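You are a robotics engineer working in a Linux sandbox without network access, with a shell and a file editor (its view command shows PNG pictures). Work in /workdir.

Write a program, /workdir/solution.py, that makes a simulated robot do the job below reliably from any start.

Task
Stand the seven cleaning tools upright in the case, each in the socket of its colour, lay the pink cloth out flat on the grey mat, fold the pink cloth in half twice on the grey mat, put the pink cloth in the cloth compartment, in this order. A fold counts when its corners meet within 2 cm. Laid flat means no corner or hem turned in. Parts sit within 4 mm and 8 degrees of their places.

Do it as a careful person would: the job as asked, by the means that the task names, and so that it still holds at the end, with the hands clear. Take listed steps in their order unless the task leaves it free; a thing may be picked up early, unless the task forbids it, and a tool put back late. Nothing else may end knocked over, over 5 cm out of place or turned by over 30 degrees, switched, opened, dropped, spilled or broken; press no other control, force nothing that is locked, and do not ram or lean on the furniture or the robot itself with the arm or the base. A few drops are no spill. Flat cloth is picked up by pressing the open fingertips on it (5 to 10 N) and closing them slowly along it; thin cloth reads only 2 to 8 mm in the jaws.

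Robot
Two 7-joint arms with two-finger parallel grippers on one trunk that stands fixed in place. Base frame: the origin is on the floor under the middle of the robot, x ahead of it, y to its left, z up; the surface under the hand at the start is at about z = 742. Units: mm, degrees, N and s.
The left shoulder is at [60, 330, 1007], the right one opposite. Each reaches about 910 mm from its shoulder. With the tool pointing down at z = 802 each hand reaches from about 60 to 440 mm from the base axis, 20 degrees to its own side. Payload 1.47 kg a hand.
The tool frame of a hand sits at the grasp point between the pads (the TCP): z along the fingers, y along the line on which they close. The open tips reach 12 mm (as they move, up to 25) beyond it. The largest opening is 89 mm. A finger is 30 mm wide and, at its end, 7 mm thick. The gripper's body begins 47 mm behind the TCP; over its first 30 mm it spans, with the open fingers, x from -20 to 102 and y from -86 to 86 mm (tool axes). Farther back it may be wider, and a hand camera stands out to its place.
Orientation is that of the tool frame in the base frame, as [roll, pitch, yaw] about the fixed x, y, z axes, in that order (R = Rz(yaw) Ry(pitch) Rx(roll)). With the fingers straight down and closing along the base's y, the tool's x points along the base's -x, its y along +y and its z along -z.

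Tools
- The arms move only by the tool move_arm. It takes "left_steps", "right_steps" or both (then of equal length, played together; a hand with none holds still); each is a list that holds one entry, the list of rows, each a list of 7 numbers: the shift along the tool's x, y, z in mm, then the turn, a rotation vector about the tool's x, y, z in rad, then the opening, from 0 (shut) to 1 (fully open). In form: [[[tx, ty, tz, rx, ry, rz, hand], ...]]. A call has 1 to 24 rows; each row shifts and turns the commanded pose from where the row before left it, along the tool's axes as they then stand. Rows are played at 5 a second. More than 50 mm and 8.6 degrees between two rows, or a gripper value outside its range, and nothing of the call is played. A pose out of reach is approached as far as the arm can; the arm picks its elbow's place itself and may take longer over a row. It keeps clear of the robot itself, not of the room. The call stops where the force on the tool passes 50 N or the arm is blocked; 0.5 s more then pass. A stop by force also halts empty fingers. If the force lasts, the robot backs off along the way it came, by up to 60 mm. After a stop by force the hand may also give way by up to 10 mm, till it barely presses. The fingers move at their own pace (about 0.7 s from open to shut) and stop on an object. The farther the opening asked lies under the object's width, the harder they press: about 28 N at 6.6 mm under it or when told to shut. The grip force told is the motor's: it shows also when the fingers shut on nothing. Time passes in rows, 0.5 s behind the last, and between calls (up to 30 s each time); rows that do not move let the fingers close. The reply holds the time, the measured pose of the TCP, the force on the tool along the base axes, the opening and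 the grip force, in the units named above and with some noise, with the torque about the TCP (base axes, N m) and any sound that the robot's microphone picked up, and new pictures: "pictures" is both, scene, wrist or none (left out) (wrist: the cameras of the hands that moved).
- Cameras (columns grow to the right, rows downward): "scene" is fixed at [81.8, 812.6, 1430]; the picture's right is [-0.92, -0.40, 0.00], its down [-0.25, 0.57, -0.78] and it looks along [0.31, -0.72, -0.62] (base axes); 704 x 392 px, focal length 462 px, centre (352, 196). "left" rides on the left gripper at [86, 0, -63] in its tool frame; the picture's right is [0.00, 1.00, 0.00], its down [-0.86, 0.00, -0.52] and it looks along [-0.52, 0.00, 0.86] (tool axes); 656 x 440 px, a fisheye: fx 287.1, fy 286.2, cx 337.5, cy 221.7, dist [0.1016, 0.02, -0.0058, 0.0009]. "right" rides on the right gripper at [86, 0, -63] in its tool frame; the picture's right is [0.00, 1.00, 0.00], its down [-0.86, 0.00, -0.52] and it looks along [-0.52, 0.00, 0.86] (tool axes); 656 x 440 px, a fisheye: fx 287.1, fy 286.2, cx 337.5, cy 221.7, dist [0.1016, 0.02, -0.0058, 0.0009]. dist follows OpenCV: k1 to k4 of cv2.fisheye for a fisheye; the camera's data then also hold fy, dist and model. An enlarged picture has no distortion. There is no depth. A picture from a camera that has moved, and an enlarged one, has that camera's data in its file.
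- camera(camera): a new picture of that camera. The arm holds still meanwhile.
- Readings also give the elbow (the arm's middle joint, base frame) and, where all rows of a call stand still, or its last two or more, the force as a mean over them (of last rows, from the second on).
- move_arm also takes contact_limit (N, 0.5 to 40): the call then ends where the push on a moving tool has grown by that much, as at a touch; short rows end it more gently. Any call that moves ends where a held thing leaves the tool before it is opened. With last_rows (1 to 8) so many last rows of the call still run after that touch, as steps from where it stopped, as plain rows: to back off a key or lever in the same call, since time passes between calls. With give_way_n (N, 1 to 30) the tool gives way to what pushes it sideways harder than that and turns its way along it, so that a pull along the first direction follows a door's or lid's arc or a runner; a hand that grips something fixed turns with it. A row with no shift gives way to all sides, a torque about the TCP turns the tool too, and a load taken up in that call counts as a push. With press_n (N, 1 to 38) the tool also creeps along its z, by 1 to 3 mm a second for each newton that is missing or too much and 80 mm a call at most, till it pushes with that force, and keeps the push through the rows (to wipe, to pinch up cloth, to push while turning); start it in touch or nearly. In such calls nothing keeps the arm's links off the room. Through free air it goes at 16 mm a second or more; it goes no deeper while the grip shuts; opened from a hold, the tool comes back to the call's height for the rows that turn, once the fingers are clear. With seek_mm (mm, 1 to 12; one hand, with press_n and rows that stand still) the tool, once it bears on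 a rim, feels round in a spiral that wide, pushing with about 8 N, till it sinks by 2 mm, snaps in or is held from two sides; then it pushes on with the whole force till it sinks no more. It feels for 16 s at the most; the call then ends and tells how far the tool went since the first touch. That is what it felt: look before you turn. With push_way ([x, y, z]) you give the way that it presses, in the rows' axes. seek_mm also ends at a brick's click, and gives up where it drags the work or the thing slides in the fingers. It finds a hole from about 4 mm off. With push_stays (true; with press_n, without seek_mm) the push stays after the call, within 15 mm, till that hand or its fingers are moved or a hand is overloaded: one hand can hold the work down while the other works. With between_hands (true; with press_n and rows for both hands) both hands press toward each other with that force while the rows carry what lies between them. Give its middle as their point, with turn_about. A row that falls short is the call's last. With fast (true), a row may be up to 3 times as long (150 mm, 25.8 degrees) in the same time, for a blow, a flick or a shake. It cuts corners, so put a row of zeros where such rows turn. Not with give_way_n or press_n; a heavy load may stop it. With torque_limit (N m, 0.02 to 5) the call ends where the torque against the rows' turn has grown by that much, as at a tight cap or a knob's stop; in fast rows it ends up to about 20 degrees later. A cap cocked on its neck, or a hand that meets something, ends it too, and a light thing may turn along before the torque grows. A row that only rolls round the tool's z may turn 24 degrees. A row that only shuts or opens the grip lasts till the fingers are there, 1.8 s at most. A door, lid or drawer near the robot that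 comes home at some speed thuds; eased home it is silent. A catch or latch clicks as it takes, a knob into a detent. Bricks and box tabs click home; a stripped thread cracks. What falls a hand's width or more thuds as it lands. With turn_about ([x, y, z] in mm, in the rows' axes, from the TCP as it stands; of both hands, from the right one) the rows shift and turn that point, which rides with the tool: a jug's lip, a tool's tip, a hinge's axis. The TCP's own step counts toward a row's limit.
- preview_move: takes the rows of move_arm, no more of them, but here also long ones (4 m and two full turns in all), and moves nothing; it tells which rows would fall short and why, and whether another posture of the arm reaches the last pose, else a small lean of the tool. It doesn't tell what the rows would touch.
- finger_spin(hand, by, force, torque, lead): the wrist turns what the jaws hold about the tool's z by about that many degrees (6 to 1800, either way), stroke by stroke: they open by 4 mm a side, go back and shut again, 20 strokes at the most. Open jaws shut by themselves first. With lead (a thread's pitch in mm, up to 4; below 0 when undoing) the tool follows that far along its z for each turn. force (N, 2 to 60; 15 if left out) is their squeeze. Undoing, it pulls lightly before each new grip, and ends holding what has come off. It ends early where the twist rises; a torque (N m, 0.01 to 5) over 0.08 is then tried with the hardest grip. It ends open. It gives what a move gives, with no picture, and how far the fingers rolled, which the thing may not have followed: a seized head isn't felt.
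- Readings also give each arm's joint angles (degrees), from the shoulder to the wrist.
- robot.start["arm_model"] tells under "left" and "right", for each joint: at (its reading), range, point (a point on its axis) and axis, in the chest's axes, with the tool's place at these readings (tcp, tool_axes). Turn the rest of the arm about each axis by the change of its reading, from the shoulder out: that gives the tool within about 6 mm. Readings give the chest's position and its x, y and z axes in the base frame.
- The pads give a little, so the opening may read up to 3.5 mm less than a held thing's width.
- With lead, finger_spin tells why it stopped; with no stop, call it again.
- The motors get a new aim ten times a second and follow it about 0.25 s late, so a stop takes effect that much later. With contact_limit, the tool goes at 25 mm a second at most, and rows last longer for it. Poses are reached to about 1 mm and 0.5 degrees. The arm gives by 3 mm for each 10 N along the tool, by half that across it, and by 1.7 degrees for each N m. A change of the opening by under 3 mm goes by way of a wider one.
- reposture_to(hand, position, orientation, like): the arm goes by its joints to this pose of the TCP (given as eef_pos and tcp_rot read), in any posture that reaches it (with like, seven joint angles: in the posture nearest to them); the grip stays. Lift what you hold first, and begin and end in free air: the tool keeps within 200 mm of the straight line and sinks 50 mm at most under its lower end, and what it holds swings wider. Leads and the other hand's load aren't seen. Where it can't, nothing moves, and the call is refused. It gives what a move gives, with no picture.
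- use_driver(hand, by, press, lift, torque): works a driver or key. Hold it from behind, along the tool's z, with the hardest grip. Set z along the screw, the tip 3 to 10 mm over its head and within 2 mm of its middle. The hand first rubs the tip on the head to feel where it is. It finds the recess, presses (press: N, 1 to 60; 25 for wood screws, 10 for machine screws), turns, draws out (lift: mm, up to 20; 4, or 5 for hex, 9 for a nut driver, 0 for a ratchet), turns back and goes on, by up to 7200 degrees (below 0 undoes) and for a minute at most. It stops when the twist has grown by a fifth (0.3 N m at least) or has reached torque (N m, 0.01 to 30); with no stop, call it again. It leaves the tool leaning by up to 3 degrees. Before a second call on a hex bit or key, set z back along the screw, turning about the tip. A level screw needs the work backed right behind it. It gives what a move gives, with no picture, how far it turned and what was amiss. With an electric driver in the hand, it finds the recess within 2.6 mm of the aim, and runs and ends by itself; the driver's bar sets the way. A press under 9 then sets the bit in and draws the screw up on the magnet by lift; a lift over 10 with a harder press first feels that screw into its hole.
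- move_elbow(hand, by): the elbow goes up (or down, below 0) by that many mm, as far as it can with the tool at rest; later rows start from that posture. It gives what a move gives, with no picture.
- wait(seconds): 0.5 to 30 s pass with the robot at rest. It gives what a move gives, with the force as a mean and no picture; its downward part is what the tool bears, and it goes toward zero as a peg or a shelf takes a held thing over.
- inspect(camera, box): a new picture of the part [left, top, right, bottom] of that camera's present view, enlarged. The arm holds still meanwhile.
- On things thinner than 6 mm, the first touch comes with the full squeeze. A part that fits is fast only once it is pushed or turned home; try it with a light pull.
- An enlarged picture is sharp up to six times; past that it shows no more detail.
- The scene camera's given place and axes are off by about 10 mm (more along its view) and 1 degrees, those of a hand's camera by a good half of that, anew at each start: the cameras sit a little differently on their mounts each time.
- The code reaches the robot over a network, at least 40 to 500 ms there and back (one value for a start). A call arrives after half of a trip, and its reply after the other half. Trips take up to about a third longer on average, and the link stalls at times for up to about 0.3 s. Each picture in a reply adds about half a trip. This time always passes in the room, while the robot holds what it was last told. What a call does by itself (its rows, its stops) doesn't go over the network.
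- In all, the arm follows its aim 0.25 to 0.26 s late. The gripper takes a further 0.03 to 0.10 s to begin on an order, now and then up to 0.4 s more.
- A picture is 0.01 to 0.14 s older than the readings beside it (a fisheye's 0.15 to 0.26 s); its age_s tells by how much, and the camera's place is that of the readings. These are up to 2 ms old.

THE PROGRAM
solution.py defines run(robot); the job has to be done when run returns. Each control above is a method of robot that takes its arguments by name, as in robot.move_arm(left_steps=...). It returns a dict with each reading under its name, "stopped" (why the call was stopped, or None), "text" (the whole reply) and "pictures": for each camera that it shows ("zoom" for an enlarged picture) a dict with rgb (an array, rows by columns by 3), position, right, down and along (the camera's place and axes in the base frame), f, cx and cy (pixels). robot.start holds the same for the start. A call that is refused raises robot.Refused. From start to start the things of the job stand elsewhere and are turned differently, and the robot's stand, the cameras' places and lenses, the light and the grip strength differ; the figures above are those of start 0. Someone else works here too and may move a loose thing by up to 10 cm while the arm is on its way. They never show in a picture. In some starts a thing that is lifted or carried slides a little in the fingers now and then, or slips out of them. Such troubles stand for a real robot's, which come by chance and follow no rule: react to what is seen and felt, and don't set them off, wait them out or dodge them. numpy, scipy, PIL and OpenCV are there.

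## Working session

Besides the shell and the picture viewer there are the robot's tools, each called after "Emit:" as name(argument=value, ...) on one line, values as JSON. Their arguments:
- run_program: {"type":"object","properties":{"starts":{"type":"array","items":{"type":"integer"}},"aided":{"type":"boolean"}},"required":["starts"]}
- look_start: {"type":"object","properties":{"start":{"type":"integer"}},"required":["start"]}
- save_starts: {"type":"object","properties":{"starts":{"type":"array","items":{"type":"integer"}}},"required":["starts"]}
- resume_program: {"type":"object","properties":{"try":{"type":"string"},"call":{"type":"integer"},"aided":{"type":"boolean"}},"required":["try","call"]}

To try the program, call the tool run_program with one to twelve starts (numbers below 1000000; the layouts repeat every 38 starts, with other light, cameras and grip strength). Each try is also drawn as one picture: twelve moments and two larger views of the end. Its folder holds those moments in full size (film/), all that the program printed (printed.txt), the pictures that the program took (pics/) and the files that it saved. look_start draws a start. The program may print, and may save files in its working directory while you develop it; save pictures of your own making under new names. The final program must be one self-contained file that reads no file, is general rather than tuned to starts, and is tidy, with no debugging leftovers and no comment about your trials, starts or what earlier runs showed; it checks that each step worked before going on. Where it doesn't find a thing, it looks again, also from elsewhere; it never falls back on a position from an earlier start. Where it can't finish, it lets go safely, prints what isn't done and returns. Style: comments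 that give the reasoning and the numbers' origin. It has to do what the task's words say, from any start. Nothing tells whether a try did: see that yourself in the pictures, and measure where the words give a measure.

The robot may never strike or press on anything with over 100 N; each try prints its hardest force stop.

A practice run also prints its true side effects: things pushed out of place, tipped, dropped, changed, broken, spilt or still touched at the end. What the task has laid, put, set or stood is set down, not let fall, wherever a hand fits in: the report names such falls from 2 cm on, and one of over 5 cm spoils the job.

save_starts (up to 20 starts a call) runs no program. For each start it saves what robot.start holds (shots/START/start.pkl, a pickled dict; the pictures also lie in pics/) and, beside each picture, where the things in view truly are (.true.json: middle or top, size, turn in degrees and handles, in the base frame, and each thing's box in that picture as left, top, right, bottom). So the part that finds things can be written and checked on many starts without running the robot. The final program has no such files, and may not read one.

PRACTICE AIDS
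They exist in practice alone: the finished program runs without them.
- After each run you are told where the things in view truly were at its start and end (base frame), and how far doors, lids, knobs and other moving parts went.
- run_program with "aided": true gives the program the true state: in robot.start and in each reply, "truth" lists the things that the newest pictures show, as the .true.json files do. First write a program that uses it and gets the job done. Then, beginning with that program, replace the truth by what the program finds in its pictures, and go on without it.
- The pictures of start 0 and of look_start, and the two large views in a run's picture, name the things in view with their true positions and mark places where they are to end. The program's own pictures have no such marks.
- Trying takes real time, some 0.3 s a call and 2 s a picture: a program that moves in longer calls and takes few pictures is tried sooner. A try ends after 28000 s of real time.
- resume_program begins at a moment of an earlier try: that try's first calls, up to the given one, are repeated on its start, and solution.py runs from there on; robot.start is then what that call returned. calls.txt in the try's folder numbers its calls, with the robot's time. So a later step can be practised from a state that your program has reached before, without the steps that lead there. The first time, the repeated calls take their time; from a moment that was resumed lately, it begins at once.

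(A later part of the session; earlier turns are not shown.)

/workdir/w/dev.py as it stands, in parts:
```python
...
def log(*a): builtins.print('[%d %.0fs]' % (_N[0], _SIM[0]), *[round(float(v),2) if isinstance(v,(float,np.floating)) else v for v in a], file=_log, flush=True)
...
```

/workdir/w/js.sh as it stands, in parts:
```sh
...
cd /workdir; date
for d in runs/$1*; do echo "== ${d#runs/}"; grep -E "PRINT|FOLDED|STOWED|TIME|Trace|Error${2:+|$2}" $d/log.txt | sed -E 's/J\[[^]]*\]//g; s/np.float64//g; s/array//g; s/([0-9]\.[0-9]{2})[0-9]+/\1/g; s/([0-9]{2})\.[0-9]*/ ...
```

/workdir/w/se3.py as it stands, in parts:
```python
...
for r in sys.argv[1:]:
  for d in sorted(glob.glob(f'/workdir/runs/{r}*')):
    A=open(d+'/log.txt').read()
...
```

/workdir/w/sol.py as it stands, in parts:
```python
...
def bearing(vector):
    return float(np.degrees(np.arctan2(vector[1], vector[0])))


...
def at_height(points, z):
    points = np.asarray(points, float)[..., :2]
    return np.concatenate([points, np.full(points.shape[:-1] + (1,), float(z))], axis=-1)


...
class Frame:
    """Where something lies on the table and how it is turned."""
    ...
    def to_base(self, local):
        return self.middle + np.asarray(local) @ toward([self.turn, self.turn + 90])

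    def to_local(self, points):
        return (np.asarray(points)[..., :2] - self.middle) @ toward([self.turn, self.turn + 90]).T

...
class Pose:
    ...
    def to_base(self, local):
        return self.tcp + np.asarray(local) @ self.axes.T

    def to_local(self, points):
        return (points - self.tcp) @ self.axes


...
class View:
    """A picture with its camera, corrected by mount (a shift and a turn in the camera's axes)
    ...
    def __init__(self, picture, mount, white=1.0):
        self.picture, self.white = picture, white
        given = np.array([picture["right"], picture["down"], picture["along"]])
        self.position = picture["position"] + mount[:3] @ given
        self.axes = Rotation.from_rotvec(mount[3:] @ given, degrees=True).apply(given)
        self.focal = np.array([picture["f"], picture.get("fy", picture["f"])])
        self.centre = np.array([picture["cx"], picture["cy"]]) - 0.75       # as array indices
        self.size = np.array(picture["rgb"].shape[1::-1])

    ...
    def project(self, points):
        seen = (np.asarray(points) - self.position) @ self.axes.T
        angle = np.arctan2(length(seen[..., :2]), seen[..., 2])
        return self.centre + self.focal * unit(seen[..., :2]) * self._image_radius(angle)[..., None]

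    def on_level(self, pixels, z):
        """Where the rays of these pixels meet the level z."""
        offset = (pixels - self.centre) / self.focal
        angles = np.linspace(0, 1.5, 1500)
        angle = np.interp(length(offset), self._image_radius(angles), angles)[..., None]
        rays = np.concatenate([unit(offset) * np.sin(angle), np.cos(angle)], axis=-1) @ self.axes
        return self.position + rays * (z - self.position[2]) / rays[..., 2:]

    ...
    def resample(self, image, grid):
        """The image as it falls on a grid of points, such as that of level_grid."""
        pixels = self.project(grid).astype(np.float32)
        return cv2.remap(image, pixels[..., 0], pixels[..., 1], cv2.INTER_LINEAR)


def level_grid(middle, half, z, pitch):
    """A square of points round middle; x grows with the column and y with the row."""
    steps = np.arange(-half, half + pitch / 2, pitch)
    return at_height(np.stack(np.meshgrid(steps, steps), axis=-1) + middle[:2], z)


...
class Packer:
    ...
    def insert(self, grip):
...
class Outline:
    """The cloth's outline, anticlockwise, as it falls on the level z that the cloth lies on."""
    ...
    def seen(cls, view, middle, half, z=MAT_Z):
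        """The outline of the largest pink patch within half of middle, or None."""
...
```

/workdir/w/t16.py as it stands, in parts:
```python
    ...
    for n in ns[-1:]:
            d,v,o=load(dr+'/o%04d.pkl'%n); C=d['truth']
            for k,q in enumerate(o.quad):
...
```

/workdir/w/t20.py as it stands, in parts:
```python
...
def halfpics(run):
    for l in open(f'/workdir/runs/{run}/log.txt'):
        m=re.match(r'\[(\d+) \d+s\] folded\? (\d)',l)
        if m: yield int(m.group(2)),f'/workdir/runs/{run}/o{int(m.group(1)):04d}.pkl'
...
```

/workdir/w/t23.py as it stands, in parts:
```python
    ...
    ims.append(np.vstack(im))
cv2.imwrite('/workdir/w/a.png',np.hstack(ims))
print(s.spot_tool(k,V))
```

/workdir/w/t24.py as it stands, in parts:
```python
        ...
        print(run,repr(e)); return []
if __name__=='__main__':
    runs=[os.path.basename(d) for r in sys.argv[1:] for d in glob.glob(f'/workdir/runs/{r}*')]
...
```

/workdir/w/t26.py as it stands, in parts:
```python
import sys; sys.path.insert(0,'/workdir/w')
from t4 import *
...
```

Emit:
run_program(starts=[244,282,238,242,245,249,250,252,253,255,261,263], aided=true)

```text
start 244: the program ran to its end; ended at 1012 s after 653 calls; force stops 0; side effects: kit cloth is still touched; picture: runs/098_start244/film.png
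truly, at the start (base frame, mm): black kit case middle [709.0, 109.0, 755.0], turned 101.0 degrees; blue screen spray middle [519.0, -80.0, 790.0], turned -90.0 degrees; red air duster middle [511.0, 335.0, 792.0], turned -143.0 degrees; purple dropper bottle middle [547.0, 26.0, 779.0], turned -122.0 degrees; yellow keyboard brush middle [517.0, 82.0, 783.0], turned -77.0 degrees; green gel pot middle [645.0, 350.0, 768.0], turned -175.0 degrees; orange swab tube middle [558.0, 207.0, 782.0], turned 16.0 degrees; teal lens pen middle [494.0, 1.0, 778.0], turned 67.0 degrees; pink cloth middle [659.0, -293.0, 764.0], its own corners [[574.0, -268.0, 754.0], [629.0, -322.0, 743.0], [652.0, -365.0, 750.0], [685.0, -213.0, 743.0]], 23% lying open; grey mat top [660.0, -255.0, 742.0], turned -90.0 degrees; cloth compartment top [699.0, 163.0, 746.0], turned 101.0 degrees
truly, at the end (base frame, mm): black kit case middle [709.0, 109.0, 755.0], turned 101.0 degrees; blue screen spray middle [671.0, -23.0, 794.0], turned -50.0 degrees; red air duster middle [732.0, -12.0, 798.0], turned -149.0 degrees; purple dropper bottle middle [793.0, 0.0, 785.0], turned -170.0 degrees; yellow keyboard brush middle [653.0, 28.0, 789.0], turned -39.0 degrees; green gel pot middle [699.0, 38.0, 774.0], turned 159.0 degrees; orange swab tube middle [748.0, 47.0, 788.0], turned 29.0 degrees; teal lens pen middle [789.0, 52.0, 784.0], turned 83.0 degrees; pink cloth middle [661.0, -185.0, 802.0], its own corners [[619.0, -148.0, 798.0], [544.0, -210.0, 743.0], [703.0, -130.0, 869.0], [698.0, -113.0, 743.0]], 24% lying open; grey mat top [660.0, -255.0, 742.0], turned -90.0 degrees; light switch rocker middle [986.0, -430.0, 1143.0], turned to 7.0 degrees (shut -7.0, open 7.0)
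truly, parts that move: light switch rocker turns from -7 (shut) to 7 (open) degrees: 7 at the start, 7 to 7 on the way, 7 at the end

start 282: the program ran to its end; ended at 1030 s after 465 calls; force stops 0; side effects: none; picture: runs/098_start282/film.png
truly, at the start (base frame, mm): black kit case middle [709.0, 109.0, 755.0], turned 101.0 degrees; blue screen spray middle [519.0, -80.0, 790.0], turned -90.0 degrees; red air duster middle [511.0, 335.0, 792.0], turned -143.0 degrees; purple dropper bottle middle [547.0, 26.0, 779.0], turned -122.0 degrees; yellow keyboard brush middle [517.0, 82.0, 783.0], turned -77.0 degrees; green gel pot middle [645.0, 350.0, 768.0], turned -175.0 degrees; orange swab tube middle [558.0, 207.0, 782.0], turned 16.0 degrees; teal lens pen middle [494.0, 1.0, 778.0], turned 67.0 degrees; pink cloth middle [659.0, -293.0, 764.0], its own corners [[574.0, -268.0, 754.0], [629.0, -322.0, 743.0], [652.0, -365.0, 750.0], [685.0, -213.0, 743.0]], 23% lying open; grey mat top [660.0, -255.0, 742.0], turned -90.0 degrees; cloth compartment top [699.0, 163.0, 746.0], turned 101.0 degrees
truly, at the end (base frame, mm): black kit case middle [708.0, 108.0, 755.0], turned 100.0 degrees; blue screen spray middle [669.0, -22.0, 794.0], turned -48.0 degrees; red air duster middle [730.0, -13.0, 798.0], turned -149.0 degrees; purple dropper bottle middle [791.0, 0.0, 785.0], turned -177.0 degrees; yellow keyboard brush middle [653.0, 27.0, 789.0], turned -40.0 degrees; green gel pot middle [698.0, 37.0, 774.0], turned 158.0 degrees; orange swab tube middle [746.0, 44.0, 788.0], turned 28.0 degrees; teal lens pen middle [789.0, 53.0, 784.0], turned 84.0 degrees; pink cloth middle [624.0, -335.0, 746.0], its own corners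 [[682.0, -193.0, 748.0], [697.0, -212.0, 744.0], [677.0, -472.0, 720.0], [674.0, -459.0, 758.0]], 49% lying open; grey mat top [660.0, -255.0, 742.0], turned -90.0 degrees; cloth compartment top [698.0, 162.0, 746.0], turned 100.0 degrees; teal t-shirt middle [488.0, 736.0, 784.0], its own corners (two of the hem, then the upper outer ends) [[395.0, 728.0, 744.0], [499.0, 755.0, 742.0], [408.0, 608.0, 752.0], [420.0, 796.0, 741.0]], the middle of its top edge [599.0, 704.0, 744.0], 12% lying open; light switch rocker middle [986.0, -430.0, 1143.0], turned to 7.0 degrees (shut -7.0, open 7.0)
truly, parts that move: light switch rocker turns from -7 (shut) to 7 (open) degrees: 7 at the start, 7 to 7 on the way, 7 at the end

start 238: the program ran to its end; ended at 799 s after 486 calls; force stops 0; side effects: none; picture: runs/098_start238/film.png
truly, at the start (base frame, mm): black kit case middle [681.0, 278.0, 755.0], turned -108.0 degrees; blue screen spray middle [447.0, 105.0, 788.0], turned -157.0 degrees; red air duster middle [493.0, 511.0, 792.0], turned 150.0 degrees; purple dropper bottle middle [489.0, 290.0, 779.0], turned 87.0 degrees; yellow keyboard brush middle [419.0, 296.0, 783.0], turned -93.0 degrees; green gel pot middle [486.0, 405.0, 768.0], turned 77.0 degrees; orange swab tube middle [421.0, 466.0, 782.0], turned 34.0 degrees; teal lens pen middle [475.0, 162.0, 778.0], turned -31.0 degrees; pink cloth middle [575.0, -145.0, 762.0], its own corners [[519.0, -72.0, 754.0], [561.0, -137.0, 745.0], [524.0, -190.0, 747.0], [643.0, -75.0, 743.0]], 27% lying open; grey mat top [560.0, -105.0, 742.0], turned -90.0 degrees; cloth compartment top [665.0, 225.0, 746.0], turned -108.0 degrees
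truly, at the end (base frame, mm): black kit case middle [681.0, 278.0, 755.0], turned -108.0 degrees; blue screen spray middle [777.0, 374.0, 794.0], turned -102.0 degrees; red air duster middle [718.0, 395.0, 798.0], turned 160.0 degrees; purple dropper bottle middle [659.0, 412.0, 785.0], turned 101.0 degrees; yellow keyboard brush middle [769.0, 323.0, 789.0], turned -102.0 degrees; green gel pot middle [725.0, 337.0, 774.0], turned 67.0 degrees; orange swab tube middle [677.0, 351.0, 788.0], turned 8.0 degrees; teal lens pen middle [636.0, 365.0, 784.0], turned 8.0 degrees; pink cloth middle [660.0, 223.0, 754.0], its own corners [[706.0, 154.0, 756.0], [706.0, 154.0, 747.0], [720.0, 147.0, 747.0], [721.0, 152.0, 748.0]], 26% lying open; grey mat top [560.0, -105.0, 742.0], turned -90.0 degrees; cloth compartment top [665.0, 225.0, 746.0], turned -108.0 degrees
truly, parts that move: light switch rocker turns from -7 (shut) to 7 (open) degrees: 7 at the start, 7 to 7 on the way, 7 at the end

start 242: the program ran to its end; ended at 675 s after 418 calls; force stops 0; side effects: none; picture: runs/098_start242/film.png
truly, at the start (base frame, mm): black kit case middle [667.0, 318.0, 755.0], turned -40.0 degrees; blue screen spray middle [397.0, 540.0, 788.0], turned -128.0 degrees; red air duster middle [400.0, 466.0, 792.0], turned 49.0 degrees; purple dropper bottle middle [426.0, 44.0, 781.0], turned -155.0 degrees; yellow keyboard brush middle [455.0, 342.0, 783.0], turned -78.0 degrees; green gel pot middle [563.0, 528.0, 768.0], turned -169.0 degrees; orange swab tube middle [459.0, 187.0, 782.0], turned -136.0 degrees; teal lens pen middle [402.0, 180.0, 778.0], turned 172.0 degrees; pink cloth middle [566.0, -32.0, 762.0], its own corners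 [[504.0, 32.0, 751.0], [555.0, -21.0, 743.0], [517.0, -69.0, 760.0], [623.0, 56.0, 743.0]], 26% lying open; grey mat top [560.0, -55.0, 742.0], turned -90.0 degrees; cloth compartment top [709.0, 282.0, 746.0], turned -40.0 degrees
truly, at the end (base frame, mm): black kit case middle [666.0, 317.0, 755.0], turned -40.0 degrees; blue screen spray middle [612.0, 442.0, 794.0], turned -162.0 degrees; red air duster middle [573.0, 394.0, 798.0], turned 98.0 degrees; purple dropper bottle middle [532.0, 349.0, 785.0], turned -115.0 degrees; yellow keyboard brush middle [657.0, 415.0, 789.0], turned -30.0 degrees; green gel pot middle [628.0, 378.0, 774.0], turned 175.0 degrees; orange swab tube middle [596.0, 341.0, 788.0], turned -81.0 degrees; teal lens pen middle [569.0, 309.0, 784.0], turned -166.0 degrees; pink cloth middle [709.0, 292.0, 754.0], its own corners [[729.0, 203.0, 755.0], [755.0, 219.0, 750.0], [737.0, 201.0, 750.0], [733.0, 203.0, 752.0]], 24% lying open; grey mat top [560.0, -55.0, 742.0], turned -90.0 degrees; cloth compartment top [708.0, 282.0, 746.0], turned -40.0 degrees
truly, parts that move: light switch rocker turns from -7 (shut) to 7 (open) degrees: 7 at the start, 7 to 7 on the way, 7 at the end

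start 245: the program ran to its end; ended at 859 s after 432 calls; force stops 0; side effects: none; picture: runs/098_start245/film.png
truly, at the start (base frame, mm): black kit case middle [671.0, 318.0, 755.0], turned -41.0 degrees; blue screen spray middle [417.0, 430.0, 788.0], turned 94.0 degrees; red air duster middle [430.0, 203.0, 792.0], turned -61.0 degrees; purple dropper bottle middle [439.0, -44.0, 781.0], turned 37.0 degrees; yellow keyboard brush middle [394.0, 357.0, 783.0], turned -106.0 degrees; green gel pot middle [419.0, 523.0, 768.0], turned -96.0 degrees; orange swab tube middle [489.0, 93.0, 782.0], turned -3.0 degrees; teal lens pen middle [423.0, 139.0, 778.0], turned 175.0 degrees; pink cloth middle [525.0, -74.0, 762.0], its own corners [[440.0, -12.0, 743.0], [513.0, -92.0, 743.0], [486.0, -123.0, 770.0], [533.0, 34.0, 743.0]], 28% lying open; cloth compartment top [713.0, 281.0, 746.0], turned -41.0 degrees
truly, at the end (base frame, mm): black kit case middle [671.0, 318.0, 755.0], turned -41.0 degrees; blue screen spray middle [622.0, 445.0, 794.0], turned 83.0 degrees; red air duster middle [581.0, 399.0, 798.0], turned 28.0 degrees; purple dropper bottle middle [539.0, 352.0, 785.0], turned 85.0 degrees; yellow keyboard brush middle [665.0, 415.0, 789.0], turned -74.0 degrees; green gel pot middle [635.0, 380.0, 774.0], turned -120.0 degrees; orange swab tube middle [603.0, 343.0, 788.0], turned 62.0 degrees; teal lens pen middle [574.0, 311.0, 784.0], turned -145.0 degrees; pink cloth middle [713.0, 286.0, 758.0], its own corners [[713.0, 194.0, 748.0], [721.0, 202.0, 756.0], [720.0, 204.0, 756.0], [717.0, 207.0, 758.0]], 22% lying open; grey mat top [560.0, -105.0, 742.0], turned -90.0 degrees; cloth compartment top [713.0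, 281.0, 746.0], turned -41.0 degrees
truly, parts that move: light switch rocker turns from -7 (shut) to 7 (open) degrees: 7 at the start, 7 to 7 on the way, 7 at the end

start 249: the program ran to its end; ended at 809 s after 455 calls; force stops 0; side effects: none; picture: runs/098_start249/film.png
truly, at the start (base frame, mm): black kit case middle [642.0, 218.0, 755.0], turned 31.0 degrees; blue screen spray middle [453.0, 451.0, 788.0], turned 13.0 degrees; red air duster middle [395.0, 369.0, 792.0], turned -105.0 degrees; purple dropper bottle middle [496.0, -17.0, 781.0], turned 85.0 degrees; yellow keyboard brush middle [380.0, 178.0, 783.0], turned -103.0 degrees; green gel pot middle [381.0, 435.0, 768.0], turned -140.0 degrees; orange swab tube middle [588.0, 454.0, 782.0], turned -11.0 degrees; teal lens pen middle [635.0, 442.0, 778.0], turned -100.0 degrees; pink cloth middle [515.0, -141.0, 762.0], its own corners [[431.0, -120.0, 757.0], [482.0, -159.0, 743.0], [501.0, -197.0, 746.0], [540.0, -44.0, 743.0]], 25% lying open; grey mat top [560.0, -155.0, 742.0], turned -90.0 degrees; cloth compartment top [689.0, 247.0, 746.0], turned 31.0 degrees
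truly, at the end (base frame, mm): black kit case middle [642.0, 218.0, 755.0], turned 31.0 degrees; blue screen spray middle [507.0, 208.0, 794.0], turned -7.0 degrees; red air duster middle [537.0, 155.0, 798.0], turned -146.0 degrees; purple dropper bottle middle [571.0, 102.0, 785.0], turned 100.0 degrees; yellow keyboard brush middle [549.0, 241.0, 789.0], turned -137.0 degrees; green gel pot middle [572.0, 203.0, 774.0], turned 147.0 degrees; orange swab tube middle [597.0, 160.0, 788.0], turned -70.0 degrees; teal lens pen middle [618.0, 124.0, 784.0], turned -131.0 degrees; pink cloth middle [684.0, 254.0, 754.0], its own corners [[702.0, 190.0, 769.0], [678.0, 161.0, 747.0], [670.0, 162.0, 756.0], [679.0, 169.0, 756.0]], 25% lying open; grey mat top [560.0, -155.0, 742.0], turned -90.0 degrees; cloth compartment top [689.0, 247.0, 746.0], turned 31.0 degrees; teal t-shirt middle [389.0, 836.0, 784.0], its own corners (two of the hem, then the upper outer ends) [[295.0, 828.0, 744.0], [399.0, 855.0, 742.0], [308.0, 708.0, 752.0], [320.0, 896.0, 741.0]], the middle of its top edge [499.0, 804.0, 744.0], 12% lying open

start 250: the program ran to its end; ended at 747 s after 457 calls; force stops 0; side effects: none; picture: runs/098_start250/film.png
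truly, at the start (base frame, mm): black kit case middle [748.0, 220.0, 755.0], turned 12.0 degrees; blue screen spray middle [466.0, 206.0, 788.0], turned -58.0 degrees; red air duster middle [613.0, 378.0, 792.0], turned 85.0 degrees; purple dropper bottle middle [470.0, 378.0, 779.0], turned 137.0 degrees; yellow keyboard brush middle [520.0, 229.0, 783.0], turned -53.0 degrees; green gel pot middle [457.0, 457.0, 768.0], turned 148.0 degrees; orange swab tube middle [481.0, 85.0, 782.0], turned -151.0 degrees; teal lens pen middle [554.0, 402.0, 778.0], turned -142.0 degrees; pink cloth middle [583.0, -103.0, 762.0], its own corners [[494.0, -73.0, 752.0], [556.0, -118.0, 743.0], [572.0, -158.0, 754.0], [605.0, 0.0, 743.0]], 25% lying open; grey mat top [610.0, -155.0, 742.0], turned -90.0 degrees; cloth compartment top [802.0, 232.0, 746.0], turned 12.0 degrees
truly, at the end (base frame, mm): black kit case middle [748.0, 220.0, 755.0], turned 12.0 degrees; blue screen spray middle [617.0, 256.0, 794.0], turned -48.0 degrees; red air duster middle [630.0, 195.0, 798.0], turned 24.0 degrees; purple dropper bottle middle [642.0, 136.0, 785.0], turned 111.0 degrees; yellow keyboard brush middle [665.0, 273.0, 789.0], turned -116.0 degrees; green gel pot middle [677.0, 228.0, 774.0], turned 107.0 degrees; orange swab tube middle [687.0, 180.0, 788.0], turned 176.0 degrees; teal lens pen middle [695.0, 139.0, 784.0], turned -168.0 degrees; pink cloth middle [797.0, 228.0, 754.0], its own corners [[828.0, 303.0, 765.0], [838.0, 302.0, 747.0], [843.0, 301.0, 748.0], [837.0, 303.0, 758.0]], 24% lying open; grey mat top [610.0, -155.0, 742.0], turned -90.0 degrees; cloth compartment top [802.0, 232.0, 746.0], turned 12.0 degrees; teal t-shirt middle [438.0, 836.0, 784.0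], its own corners (two of the hem, then the upper outer ends) [[345.0, 828.0, 744.0], [449.0, 855.0, 742.0], [358.0, 708.0, 752.0], [370.0, 896.0, 741.0]], the middle of its top edge [549.0, 804.0, 744.0], 12% lying open
truly, parts that move: light switch rocker turns from -7 (shut) to 7 (open) degrees: 7 at the start, 7 to 7 on the way, 7 at the end

start 252: the program ran to its end; ended at 1018 s after 574 calls; force stops 0; side effects: kit cloth is still touched; picture: runs/098_start252/film.png
truly, at the start (base frame, mm): black kit case middle [729.0, 246.0, 755.0], turned -18.0 degrees; blue screen spray middle [514.0, 88.0, 788.0], turned 170.0 degrees; red air duster middle [454.0, 445.0, 792.0], turned -135.0 degrees; purple dropper bottle middle [462.0, 77.0, 779.0], turned 58.0 degrees; yellow keyboard brush middle [505.0, 336.0, 783.0], turned -68.0 degrees; green gel pot middle [517.0, 400.0, 768.0], turned 171.0 degrees; orange swab tube middle [626.0, 81.0, 782.0], turned -95.0 degrees; teal lens pen middle [489.0, 277.0, 778.0], turned -99.0 degrees; pink cloth middle [620.0, -102.0, 761.0], its own corners [[538.0, -55.0, 760.0], [597.0, -94.0, 743.0], [589.0, -167.0, 757.0], [664.0, -20.0, 743.0]], 26% lying open; grey mat top [610.0, -155.0, 742.0], turned -90.0 degrees; cloth compartment top [781.0, 229.0, 746.0], turned -18.0 degrees
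truly, at the end (base frame, mm): black kit case middle [727.0, 244.0, 755.0], turned -17.0 degrees; blue screen spray middle [627.0, 338.0, 794.0], turned -159.0 degrees; red air duster middle [609.0, 279.0, 798.0], turned 127.0 degrees; purple dropper bottle middle [593.0, 220.0, 785.0], turned 53.0 degrees; yellow keyboard brush middle [681.0, 330.0, 789.0], turned -18.0 degrees; green gel pot middle [667.0, 287.0, 774.0], turned -160.0 degrees; orange swab tube middle [654.0, 240.0, 788.0], turned -10.0 degrees; teal lens pen middle [642.0, 198.0, 784.0], turned -104.0 degrees; pink cloth middle [482.0, -194.0, 758.0], its own corners [[461.0, -91.0, 743.0], [446.0, -296.0, 743.0], [437.0, -284.0, 743.0], [597.0, -199.0, 756.0]], 27% lying open; grey mat top [610.0, -155.0, 742.0], turned -90.0 degrees; cloth compartment top [779.0, 228.0, 746.0], turned -17.0 degrees; teal t-shirt middle [438.0, 836.0, 784.0], its own corners (two of the hem, then the upper outer ends) [[345.0, 828.0, 744.0], [449.0, 855.0, 742.0], [358.0, 708.0, 752.0], [370.0, 896.0, 741.0]], the middle of its top edge [549.0, 804.0, 744.0], 12% lying open
truly, parts that move: light switch rocker turns from -7 (shut) to 7 (open) degrees: 7 at the start, 7 to 7 on the way, 7 at the end

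start 253: the program ran to its end; ended at 1031 s after 588 calls; force stops 0; side effects: kit cloth is still touched; picture: runs/098_start253/film.png
truly, at the start (base frame, mm): black kit case middle [766.0, 273.0, 755.0], turned -172.0 degrees; blue screen spray middle [532.0, 129.0, 788.0], turned -131.0 degrees; red air duster middle [592.0, 456.0, 792.0], turned -19.0 degrees; purple dropper bottle middle [470.0, 150.0, 779.0], turned -161.0 degrees; yellow keyboard brush middle [477.0, 300.0, 783.0], turned -87.0 degrees; green gel pot middle [449.0, 447.0, 768.0], turned -50.0 degrees; orange swab tube middle [427.0, -25.0, 784.0], turned 48.0 degrees; teal lens pen middle [523.0, 457.0, 778.0], turned -74.0 degrees; pink cloth middle [582.0, -167.0, 763.0], its own corners [[527.0, -100.0, 751.0], [574.0, -160.0, 743.0], [543.0, -211.0, 755.0], [613.0, -87.0, 743.0]], 26% lying open; grey mat top [610.0, -105.0, 742.0], turned -90.0 degrees; cloth compartment top [712.0, 265.0, 746.0], turned -172.0 degrees
truly, at the end (base frame, mm): black kit case middle [766.0, 273.0, 755.0], turned -172.0 degrees; blue screen spray middle [895.0, 229.0, 794.0], turned -52.0 degrees; red air duster middle [887.0, 289.0, 798.0], turned 13.0 degrees; purple dropper bottle middle [879.0, 353.0, 785.0], turned 176.0 degrees; yellow keyboard brush middle [844.0, 214.0, 789.0], turned -91.0 degrees; green gel pot middle [838.0, 261.0, 774.0], turned -45.0 degrees; orange swab tube middle [832.0, 308.0, 788.0], turned 77.0 degrees; teal lens pen middle [826.0, 351.0, 784.0], turned -88.0 degrees; pink cloth middle [518.0, -104.0, 754.0], its own corners [[498.0, -40.0, 770.0], [449.0, -52.0, 743.0], [456.0, -29.0, 743.0], [480.0, -43.0, 751.0]], 26% lying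 open; grey mat top [610.0, -105.0, 742.0], turned -90.0 degrees; cloth compartment top [712.0, 265.0, 746.0], turned -172.0 degrees
truly, parts that move: light switch rocker turns from -7 (shut) to 7 (open) degrees: 7 at the start, 7 to 7 on the way, 7 at the end

start 255: the program ran to its end; ended at 806 s after 487 calls; force stops 0; side effects: none; picture: runs/098_start255/film.png
truly, at the start (base frame, mm): black kit case middle [733.0, 371.0, 755.0], turned 97.0 degrees; blue screen spray middle [535.0, 478.0, 788.0], turned 108.0 degrees; red air duster middle [572.0, 226.0, 792.0], turned -95.0 degrees; purple dropper bottle middle [572.0, 314.0, 779.0], turned -171.0 degrees; yellow keyboard brush middle [520.0, 380.0, 783.0], turned -73.0 degrees; green gel pot middle [506.0, 314.0, 768.0], turned 175.0 degrees; orange swab tube middle [476.0, 245.0, 782.0], turned 89.0 degrees; teal lens pen middle [514.0, 164.0, 778.0], turned -9.0 degrees; pink cloth middle [589.0, -171.0, 765.0], its own corners [[535.0, -96.0, 760.0], [574.0, -154.0, 743.0], [561.0, -210.0, 744.0], [644.0, -94.0, 743.0]], 26% lying open; grey mat top [610.0, -105.0, 742.0], turned -90.0 degrees; cloth compartment top [726.0, 425.0, 746.0], turned 97.0 degrees
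truly, at the end (base frame, mm): black kit case middle [733.0, 371.0, 755.0], turned 97.0 degrees; blue screen spray middle [687.0, 241.0, 794.0], turned 55.0 degrees; red air duster middle [747.0, 249.0, 798.0], turned -49.0 degrees; purple dropper bottle middle [809.0, 258.0, 785.0], turned -154.0 degrees; yellow keyboard brush middle [674.0, 293.0, 789.0], turned -75.0 degrees; green gel pot middle [717.0, 299.0, 774.0], turned 153.0 degrees; orange swab tube middle [766.0, 305.0, 788.0], turned 99.0 degrees; teal lens pen middle [809.0, 312.0, 784.0], turned -11.0 degrees; pink cloth middle [713.0, 422.0, 753.0], its own corners [[789.0, 376.0, 753.0], [793.0, 377.0, 750.0], [798.0, 379.0, 747.0], [788.0, 397.0, 753.0]], 25% lying open; grey mat top [610.0, -105.0, 742.0], turned -90.0 degrees; cloth compartment top [726.0, 425.0, 746.0], turned 97.0 degrees
truly, parts that move: light switch rocker turns from -7 (shut) to 7 (open) degrees: 7 at the start, 7 to 7 on the way, 7 at the end

start 261: the program ran to its end; ended at 1037 s after 530 calls; force stops 0; side effects: none; picture: runs/098_start261/film.png
truly, at the start (base frame, mm): black kit case middle [617.0, 152.0, 755.0], turned 3.0 degrees; blue screen spray middle [380.0, -35.0, 790.0], turned 158.0 degrees; red air duster middle [522.0, 459.0, 792.0], turned 172.0 degrees; purple dropper bottle middle [433.0, 317.0, 779.0], turned 95.0 degrees; yellow keyboard brush middle [340.0, 316.0, 783.0], turned -84.0 degrees; green gel pot middle [363.0, 456.0, 768.0], turned -27.0 degrees; orange swab tube middle [626.0, 359.0, 782.0], turned 84.0 degrees; teal lens pen middle [437.0, 436.0, 778.0], turned 15.0 degrees; pink cloth middle [537.0, -139.0, 761.0], its own corners [[465.0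, -80.0, 757.0], [519.0, -131.0, 743.0], [493.0, -197.0, 743.0], [601.0, -70.0, 743.0]], 27% lying open; grey mat top [510.0, -155.0, 742.0], turned -90.0 degrees; cloth compartment top [672.0, 156.0, 746.0], turned 3.0 degrees; teal t-shirt middle [338.0, 836.0, 784.0], its own corners (two of the hem, then the upper outer ends) [[245.0, 828.0, 744.0], [349.0, 855.0, 742.0], [258.0, 708.0, 752.0], [270.0, 896.0, 741.0]], the middle of its top edge [449.0, 804.0, 744.0], 12% lying open
truly, at the end (base frame, mm): black kit case middle [611.0, 147.0, 755.0], turned 2.0 degrees; blue screen spray middle [487.0, 205.0, 794.0], turned -169.0 degrees; red air duster middle [489.0, 142.0, 798.0], turned 90.0 degrees; purple dropper bottle middle [491.0, 80.0, 785.0], turned 69.0 degrees; yellow keyboard brush middle [540.0, 212.0, 789.0], turned -164.0 degrees; green gel pot middle [542.0, 168.0, 774.0], turned -68.0 degrees; orange swab tube middle [543.0, 118.0, 788.0], turned 8.0 degrees; teal lens pen middle [546.0, 76.0, 784.0], turned -29.0 degrees; pink cloth middle [669.0, 142.0, 752.0], its own corners [[729.0, 210.0, 751.0], [723.0, 217.0, 747.0], [719.0, 218.0, 747.0], [727.0, 210.0, 747.0]], 26% lying open; grey mat top [510.0, -155.0, 742.0], turned -90.0 degrees; cloth compartment top [666.0, 150.0, 746.0], turned 2.0 degrees; teal t-shirt middle [338.0, 836.0, 784.0], its own corners (two of the hem, then the upper outer ends) [[245.0, 828.0, 744.0], [349.0, 855.0, 742.0], [258.0, 708.0, 752.0], [270.0, 896.0, 741.0]], the middle of its top edge [449.0, 804.0, 744.0], 12% lying open
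truly, parts that move: light switch rocker turns from -7 (shut) to 7 (open) degrees: 7 at the start, 7 to 7 on the way, 7 at the end

start 263: the program ran to its end; ended at 839 s after 450 calls; force stops 0; side effects: none; picture: runs/098_start263/film.png
truly, at the start (base frame, mm): black kit case middle [667.0, 300.0, 755.0], turned 176.0 degrees; blue screen spray middle [450.0, 218.0, 788.0], turned 147.0 degrees; red air duster middle [452.0, 512.0, 792.0], turned -64.0 degrees; purple dropper bottle middle [440.0, 90.0, 781.0], turned -31.0 degrees; yellow keyboard brush middle [433.0, 290.0, 783.0], turned -84.0 degrees; green gel pot middle [494.0, 447.0, 768.0], turned -127.0 degrees; orange swab tube middle [457.0, 363.0, 782.0], turned 8.0 degrees; teal lens pen middle [533.0, 513.0, 778.0], turned -168.0 degrees; pink cloth middle [587.0, -34.0, 762.0], its own corners [[530.0, 34.0, 755.0], [574.0, -21.0, 743.0], [547.0, -83.0, 753.0], [639.0, 43.0, 743.0]], 26% lying open; grey mat top [560.0, -55.0, 742.0], turned -90.0 degrees; cloth compartment top [612.0, 303.0, 746.0], turned 176.0 degrees
truly, at the end (base frame, mm): black kit case middle [667.0, 300.0, 755.0], turned 176.0 degrees; blue screen spray middle [786.0, 231.0, 794.0], turned 135.0 degrees; red air duster middle [790.0, 292.0, 798.0], turned -99.0 degrees; purple dropper bottle middle [794.0, 354.0, 785.0], turned -18.0 degrees; yellow keyboard brush middle [733.0, 227.0, 789.0], turned -135.0 degrees; green gel pot middle [735.0, 273.0, 774.0], turned -126.0 degrees; orange swab tube middle [739.0, 321.0, 788.0], turned 72.0 degrees; teal lens pen middle [742.0, 364.0, 784.0], turned 174.0 degrees; pink cloth middle [609.0, 300.0, 752.0], its own corners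 [[676.0, 355.0, 757.0], [686.0, 358.0, 747.0], [681.0, 357.0, 749.0], [677.0, 355.0, 755.0]], 25% lying open; grey mat top [560.0, -55.0, 742.0], turned -90.0 degrees; cloth compartment top [612.0, 303.0, 746.0], turned 176.0 degrees
```

```bash
cd /workdir; cat > w/sum.sh <<'EOF'
#!/bin/bash
cd /workdir
for d in runs/$1_*; do echo -n "${d#runs/} "; grep -v '  \. ' $d/log.txt | grep -E '\] (anchor|flat\?|pull|fold |ear|end |flip|stow |left\?|STOWED|PRINT|TIME|Traceback|HOOKFAIL)' | awk '{k=$3; if(k=="flat?") printf "%d ", $4*100; else if (k=="anchor") printf "A%s%s ", substr($4,1,1), $5; else if(k=="pull") printf "p"; else if (k=="end") {if(l!="end") printf "E"} else if (k=="PRINT") {t=$1 $2; $1=$2=$3=""; printf "<%s%s> ", t, substr($0,3,70)} else if (k=="left?"||k=="STOWED") printf "%s%s ",k,$4; else printf "%s ", k; l=k}'; echo; done | sed 's/start//; s/Setback: //g'
python3 w/fe.py $1 | cut -c1-200; python3 w/se2.py $1
EOF
chmod +x w/sum.sh; w/sum.sh 098
```

```text
098_238 <[186276s] stopped in row 5 (left hand): the held thing left the tool; > 27 Ar1 83 p102 fold flip stow left?0.0 STOWEDTrue <[486799s] The kit is packed.> 
098_242 26 Ar1 88 p102 fold flip stow left?0.0 STOWEDTrue <[418675s] The kit is packed.> 
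098_244 24 Ar1 41 E49 Al-1 <[399724s] the second hand found no place on the cloth> <[400725s] While letting go: the left hand can't reach [ 776. -371. 1102.]> <[401726s] While letting go: the left hand can't reach [ 776. -371. 1102.]> <[402727s] While letting go: the left hand can't reach [ 776. -371. 1102.]> 32 <[411736s] the right arm fell short> <[413739s] While letting go: the left hand can't reach [ 776. -371. 1102.]> <[414740s] While letting go: the left hand can't reach [ 776. -371. 1102.]> <[415740s] While letting go: the left hand can't reach [ 776. -371. 1102.]> 32 <[424750s] the right arm fell short> <[426753s] While letting go: the left hand can't reach [ 776. -371. 1102.]> <[427754s] While letting go: the left hand can't reach [ 776. -371. 1102.]> <[428755s] While letting go: the left hand can't reach [ 776. -371. 1102.]> 32 <[437763s] the right arm fell short> <[439767s] While letting go: the left hand can't reach [ 776. -371. 1102.]> <[440769s] While letting go: the left hand can't reach [ 776. -371. 1102.]> <[441770s] While letting go: the left hand can't reach [ 776. -371. 1102.]> 32 <[450778s] the right arm fell short> <[452781s] While letting go: the left hand can't reach [ 776. -371. 1102.]> <[453782s] While letting go: the left hand can't reach [ 776. -371. 1102.]> <[454783s] While letting go: the left hand can't reach [ 776. -371. 1102.]> 32 <[463791s] the right arm fell short> <[465795s] While letting go: the left hand can't reach [ 776. -371. 1102.]> <[466796s] While letting go: the left hand can't reach [ 776. -371. 1102.]> <[467797s] While letting go: the left hand can't reach [ 776. -371. 1102.]> 32 <[476807s] the right arm fell short> <[478811s] While letting go: the left hand can't reach [ 776. -371. 1102.]> <[479812s] While letting go: the left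 hand can't reach [ 776. -371. 1102.]> <[480813s] While letting go: the left hand can't reach [ 776. -371. 1102.]> 32 <[489822s] the right arm fell short> <[491825s] While letting go: the left hand can't reach [ 776. -371. 1102.]> <[492825s] While letting go: the left hand can't reach [ 776. -371. 1102.]> <[493826s] While letting go: the left hand can't reach [ 776. -371. 1102.]> 32 <[502836s] the right arm fell short> <[504839s] While letting go: the left hand can't reach [ 776. -371. 1102.]> <[505840s] While letting go: the left hand can't reach [ 776. -371. 1102.]> <[506841s] While letting go: the left hand can't reach [ 776. -371. 1102.]> 32 <[515849s] the right arm fell short> <[517852s] While letting go: the left hand can't reach [ 776. -371. 1102.]> <[518853s] While letting go: the left hand can't reach [ 776. -371. 1102.]> <[519854s] While letting go: the left hand can't reach [ 776. -371. 1102.]> 32 <[528863s] the right arm fell short> <[530867s] While letting go: the left hand can't reach [ 776. -371. 1102.]> <[531869s] While letting go: the left hand can't reach [ 776. -371. 1102.]> <[532870s] While letting go: the left hand can't reach [ 776. -371. 1102.]> 32 <[541879s] the right arm fell short> <[543882s] While letting go: the left hand can't reach [ 776. -371. 1102.]> <[544883s] While letting go: the left hand can't reach [ 776. -371. 1102.]> <[545884s] While letting go: the left hand can't reach [ 776. -371. 1102.]> 32 <[554894s] the right arm fell short> <[556898s] While letting go: the left hand can't reach [ 776. -371. 1102.]> <[557899s] While letting go: the left hand can't reach [ 776. -371. 1102.]> <[558900s] While letting go: the left hand can't reach [ 776. -371. 1102.]> 32 <[567910s] the right arm fell short> <[569913s] While letting go: the left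 hand can't reach [ 776. -371. 1102.]> <[570915s] While letting go: the left hand can't reach [ 776. -371. 1102.]> <[571916s] While letting go: the left hand can't reach [ 776. -371. 1102.]> 32 <[580924s] the right arm fell short> <[582928s] While letting go: the left hand can't reach [ 776. -371. 1102.]> <[583930s] While letting go: the left hand can't reach [ 776. -371. 1102.]> <[584930s] While letting go: the left hand can't reach [ 776. -371. 1102.]> 32 <[593940s] the right arm fell short> <[595944s] While letting go: the left hand can't reach [ 776. -371. 1102.]> <[596945s] While letting go: the left hand can't reach [ 776. -371. 1102.]> <[597946s] While letting go: the left hand can't reach [ 776. -371. 1102.]> 31 <[606954s] the right arm fell short> <[608958s] While letting go: the left hand can't reach [ 776. -371. 1102.]> <[609960s] While letting go: the left hand can't reach [ 776. -371. 1102.]> <[610961s] While letting go: the left hand can't reach [ 776. -371. 1102.]> 32 <[619969s] the right arm fell short> <[621972s] While letting go: the left hand can't reach [ 776. -371. 1102.]> <[622974s] While letting go: the left hand can't reach [ 776. -371. 1102.]> <[623975s] While letting go: the left hand can't reach [ 776. -371. 1102.]> 31 <[632985s] the right arm fell short> <[634988s] While letting go: the left hand can't reach [ 776. -371. 1102.]> <[635990s] While letting go: the left hand can't reach [ 776. -371. 1102.]> <[636991s] While letting go: the left hand can't reach [ 776. -371. 1102.]> 32 <[6451000s] the right arm fell short> <[6471004s] While letting go: the left hand can't reach [ 776. -371. 1102.]> <[6481006s] While letting go: the left hand can't reach [ 776. -371. 1102.]> <[6491007s] While letting go: the left hand can't reach [ 776. -371. 1102.]>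 31 TIME 
098_245 27 Ar-1 84 p102 ear 102 fold flip stow left?0.0 STOWEDTrue <[432858s] The kit is packed.> 
098_249 26 Ar1 67 p87 p98 p101 fold flip stow left?0.0 STOWEDTrue <[455809s] The kit is packed.> 
098_250 26 Ar1 81 p101 p102 ear 102 fold flip stow left?0.0 STOWEDTrue <[457747s] The kit is packed.> 
098_252 27 Ar1 67 p90 p97 p98 p97 p97 p98 E87 p101 fold 51 Ar1 28 Ar1 TIME 
098_253 <[114192s] the yellow keyboard brush has shifted too far in the fingers> <[235396s] the case is no longer where it was> 26 Ar1 31 Al-1 65 E84 p96 p99 p103 fold flip 26 Ar-1 TIME 
098_255 27 Ar1 41 EAr1 77 p101 fold flip stow left?0.0 STOWEDTrue <[487806s] The kit is packed.> 
098_261 27 Ar1 36 Ar1 85 p102 p102 fold 84 p102 fold flip stow left?0.0 STOWEDTrue <[5301037s] The kit is packed.> 
098_263 26 Ar1 77 p100 p100 p102 fold flip stow left?0.0 STOWEDTrue <[450839s] The kit is packed.> 
098_282 24 Ar1 <[296626s] the right wrist can't turn that far> 31 EAr1 85 p101 ear 101 fold 49 TIME 

098_238 [12,12] g2.8 g2.9 o11 o10 F1:13 [-3,-4,0][-8,7,8] s[128,138,264,279] m10 F2:12 [[0,4,1],[-5,-1,5],[7,1,6]] s[130,136,140,145] m8
098_242 [12,12] g4.0 g3.1 o3 o6 F1:7 [2,-1,2][3,-3,6] s[124,125,273,274] m9 F2:11 [[2,-1,2],[3,-2,5],[1,-5,10]] s[125,128,139,140] m3
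098_245 [12,12] g2.2 g3.3 o14 o14 F1:14 [4,-11,9][-9,2,4] s[121,126,272,285] m6 F2:17 [[5,-8,9],[0,-6,10],[10,1,14]] s[123,124,138,145] m4
098_249 [11,11] g3.2 g3.1 o8 o13 F1:15 [1,3,3][3,-11,10] s[125,128,275,276] m10 F2:29 [[0,3,1],[4,-3,8],[-2,-19,20]] s[127,138,141,143] m5
098_250 [12,12] g3.1 g2.3 o4 o11 F1:13 [1,0,4][0,-5,12] s[123,134,270,275] m5 F2:19 [[0,0,2],[-5,-3,6],[-3,-7,18]] s[130,134,142,145] m6
098_252 [12,12] g2.5 g3.2 o49 o49 F1:49 [-43,-24,0][-5,6,29] s[124,161,266,272] m14
098_253 [11,11] g2.3 g3.0 o19 o25 F1:25 [-4,-10,0][-24,4,9] s[126,139,274,279] m6 F2:40 [[5,22,0],[10,16,3],[36,18,7]] s[139,141,141,150] m12
098_255 [12,12] g2.4 g2.4 o3 o3 F1:3 [3,-1,2][2,-2,1] s[138,139,270,276] m5 F2:10 [[9,4,2],[2,-2,2],[6,-1,3]] s[136,139,141,144] m6
098_261 [12,12] g2.9 g6.8 F1:0 
098_261 [12,12] g2.8 g2.9 o7 o8 F1:8 [-6,-1,2][4,-1,7] s[122,143,276,279] m4 F2:17 [[-2,-5,0],[11,6,0],[4,4,2]] s[128,140,140,144] m7
098_263 [12,12] g3.1 g3.6 o5 o5 F1:6 [2,-1,2][0,4,5] s[126,126,274,275] m8 F2:11 [[0,-3,2],[5,0,6],[9,1,7]] s[123,141,142,143] m4
098_282 [11,20] g3.3 g3.1 o33 o38 F1:40 [-15,19,4][-3,13,38] s[128,145,273,274] m14
098_238 0.0 6.0 P 12 (-11,  3, 1) (-14,  5, 2) (-13, -2, 6) ( -7,  9, 7) |H 36 [ -7. -13. -36.] |S 18 (-13, -9, 0) ( -9,-12, 1) (  0,  0, 9)
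098_242 0.0 4.5 P 11 (-17, -1, 1) (-15, -1, 3) (-13,  0, 6) (-12, -4,11) |H 20 [-12.  -9. -19.] |S 30 (-16, 19, 0) (-14, 23, 2) (-14, 27, 5)
098_245 0.0 3.4 P 17 (-12,  1, 1) ( -3,  0,10) ( -8, -3,11) ( -7, 10,15) |H 27 [-11. -20. -19.] |S 16 (  7, -8, 8) ( 13, -5,10) ( 10, -8, 8)
098_249 0.0 5.1 P 29 ( -9,  4, 1) (-11,  6, 2) ( -4,  5, 9) (  4,-10,21) |H 51 [-16. -10. -28.] |S 44 ( -1,  8, 9) (  8,  1, 9) ( 34,-16,22)
098_250 0.0 5.0 P 19 ( -9,  7, 1) ( -9,  7, 3) (-11,  1, 7) ( -6,  0,19) |H 25 [ -3. -10. -25.] |S 22 ( -2,  5, 1) (  0, -1,11) (  5, -9,18)
098_255 0.0 5.2 P 10 (-11, -9, 1) ( -8,  1, 3) ( -8, -8, 3) ( -6, -5, 4) |H 32 [-11. -12. -32.] |S 21 (  5,  8, 6) (  3,  5, 3) ( 19, -8, 6)
098_261 0.0 4.8 P 17 ( -9,  3, 1) ( -7, -2, 1) ( -6, 15, 1) ( -9,  9, 3) |H 18 [-1. 16.  0.] |S 13 (  2, -4, 0) (  2,  8, 0) (  1,  9, 4)
098_263 0.0 5.8 P 11 (-14, -2, 1) (-12, -4, 3) (-11,  2, 7) ( -9,  6, 8) |H 27 [  4.  -7. -23.] |S 14 (  4, -3, 2) (  9, -4, 8) ( 10, -4,10)
```

```bash
cd /workdir; sed -i "s/| sed 's\/start\/\/; s\/Setback: \/\/g'/| sed 's\/start\/\/; s\/Setback: \/\/g' | cut -c1-700/" w/sum.sh; cat > w/t29.py <<'EOF'
import sys; sys.path.insert(0,'/workdir/w')
from sol import *
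import glob,pickle,re
def load(f):
    d=pickle.load(open(f,'rb')); v=View(dict(d['pic'],rgb=cv2.imdecode(d['png'],1)),np.zeros(6)); v.position,v.axes=d['position'],d['axes']; return d,v
def mx(P): return np.linalg.norm(P[:,None]-P,axis=-1).max()
if __name__=='__main__':
  T=[]
  for r in sys.argv[2:]:
    for d in sorted(glob.glob(f'/workdir/runs/{r}*')):
        for m in re.finditer(r'\[(\d+) \d+s\] '+sys.argv[1],open(d+'/log.txt').read()):
            D,v=load(d+'/o%04d.pkl'%int(m[1])); C=D['truth']; o=Outline.seen(v,D['middle'],D['half'],D['z'])
            z=C[:,2].min()+3; fr=Frame(C.mean(0)[:2],bearing(C.mean(0)[:2]-o.middle)-90)
            g=level_grid(np.array([0,-18.]),55,z,110/219); g=at_height(fr.to_base(g[...,:2]),z)
            im=v.resample(v.rgb,g); im=np.ascontiguousarray(np.clip(im*230/np.percentile(im[...,0],90),0,255).astype('u1')[...,::-1])
            for c in C:
                p=(fr.to_local(v.on_level(v.project(c),z))+[55,73])*2; cv2.circle(im,tuple(np.rint(p).astype(int).tolist()),2,(0,255,255),-1)
            cv2.putText(im,'%s %d z%d'%(d.split('/')[-1].replace('start',''),mx(C),np.ptp(C[:,2])),(2,14),0,.5,(255,255,255),1); T.append((mx(C),im))
  T=[t[1] for t in sorted(T,key=lambda t:t[0])]; T+=[0*T[0]]*(-len(T)%8)
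  cv2.imwrite('/workdir/w/a.png',np.vstack([np.hstack(T[i:i+8]) for i in range(0,len(T),8)]))
EOF
python3 w/t29.py 'stowed\?' 077 081 087 094 097 098
```

```text
(no output)
```

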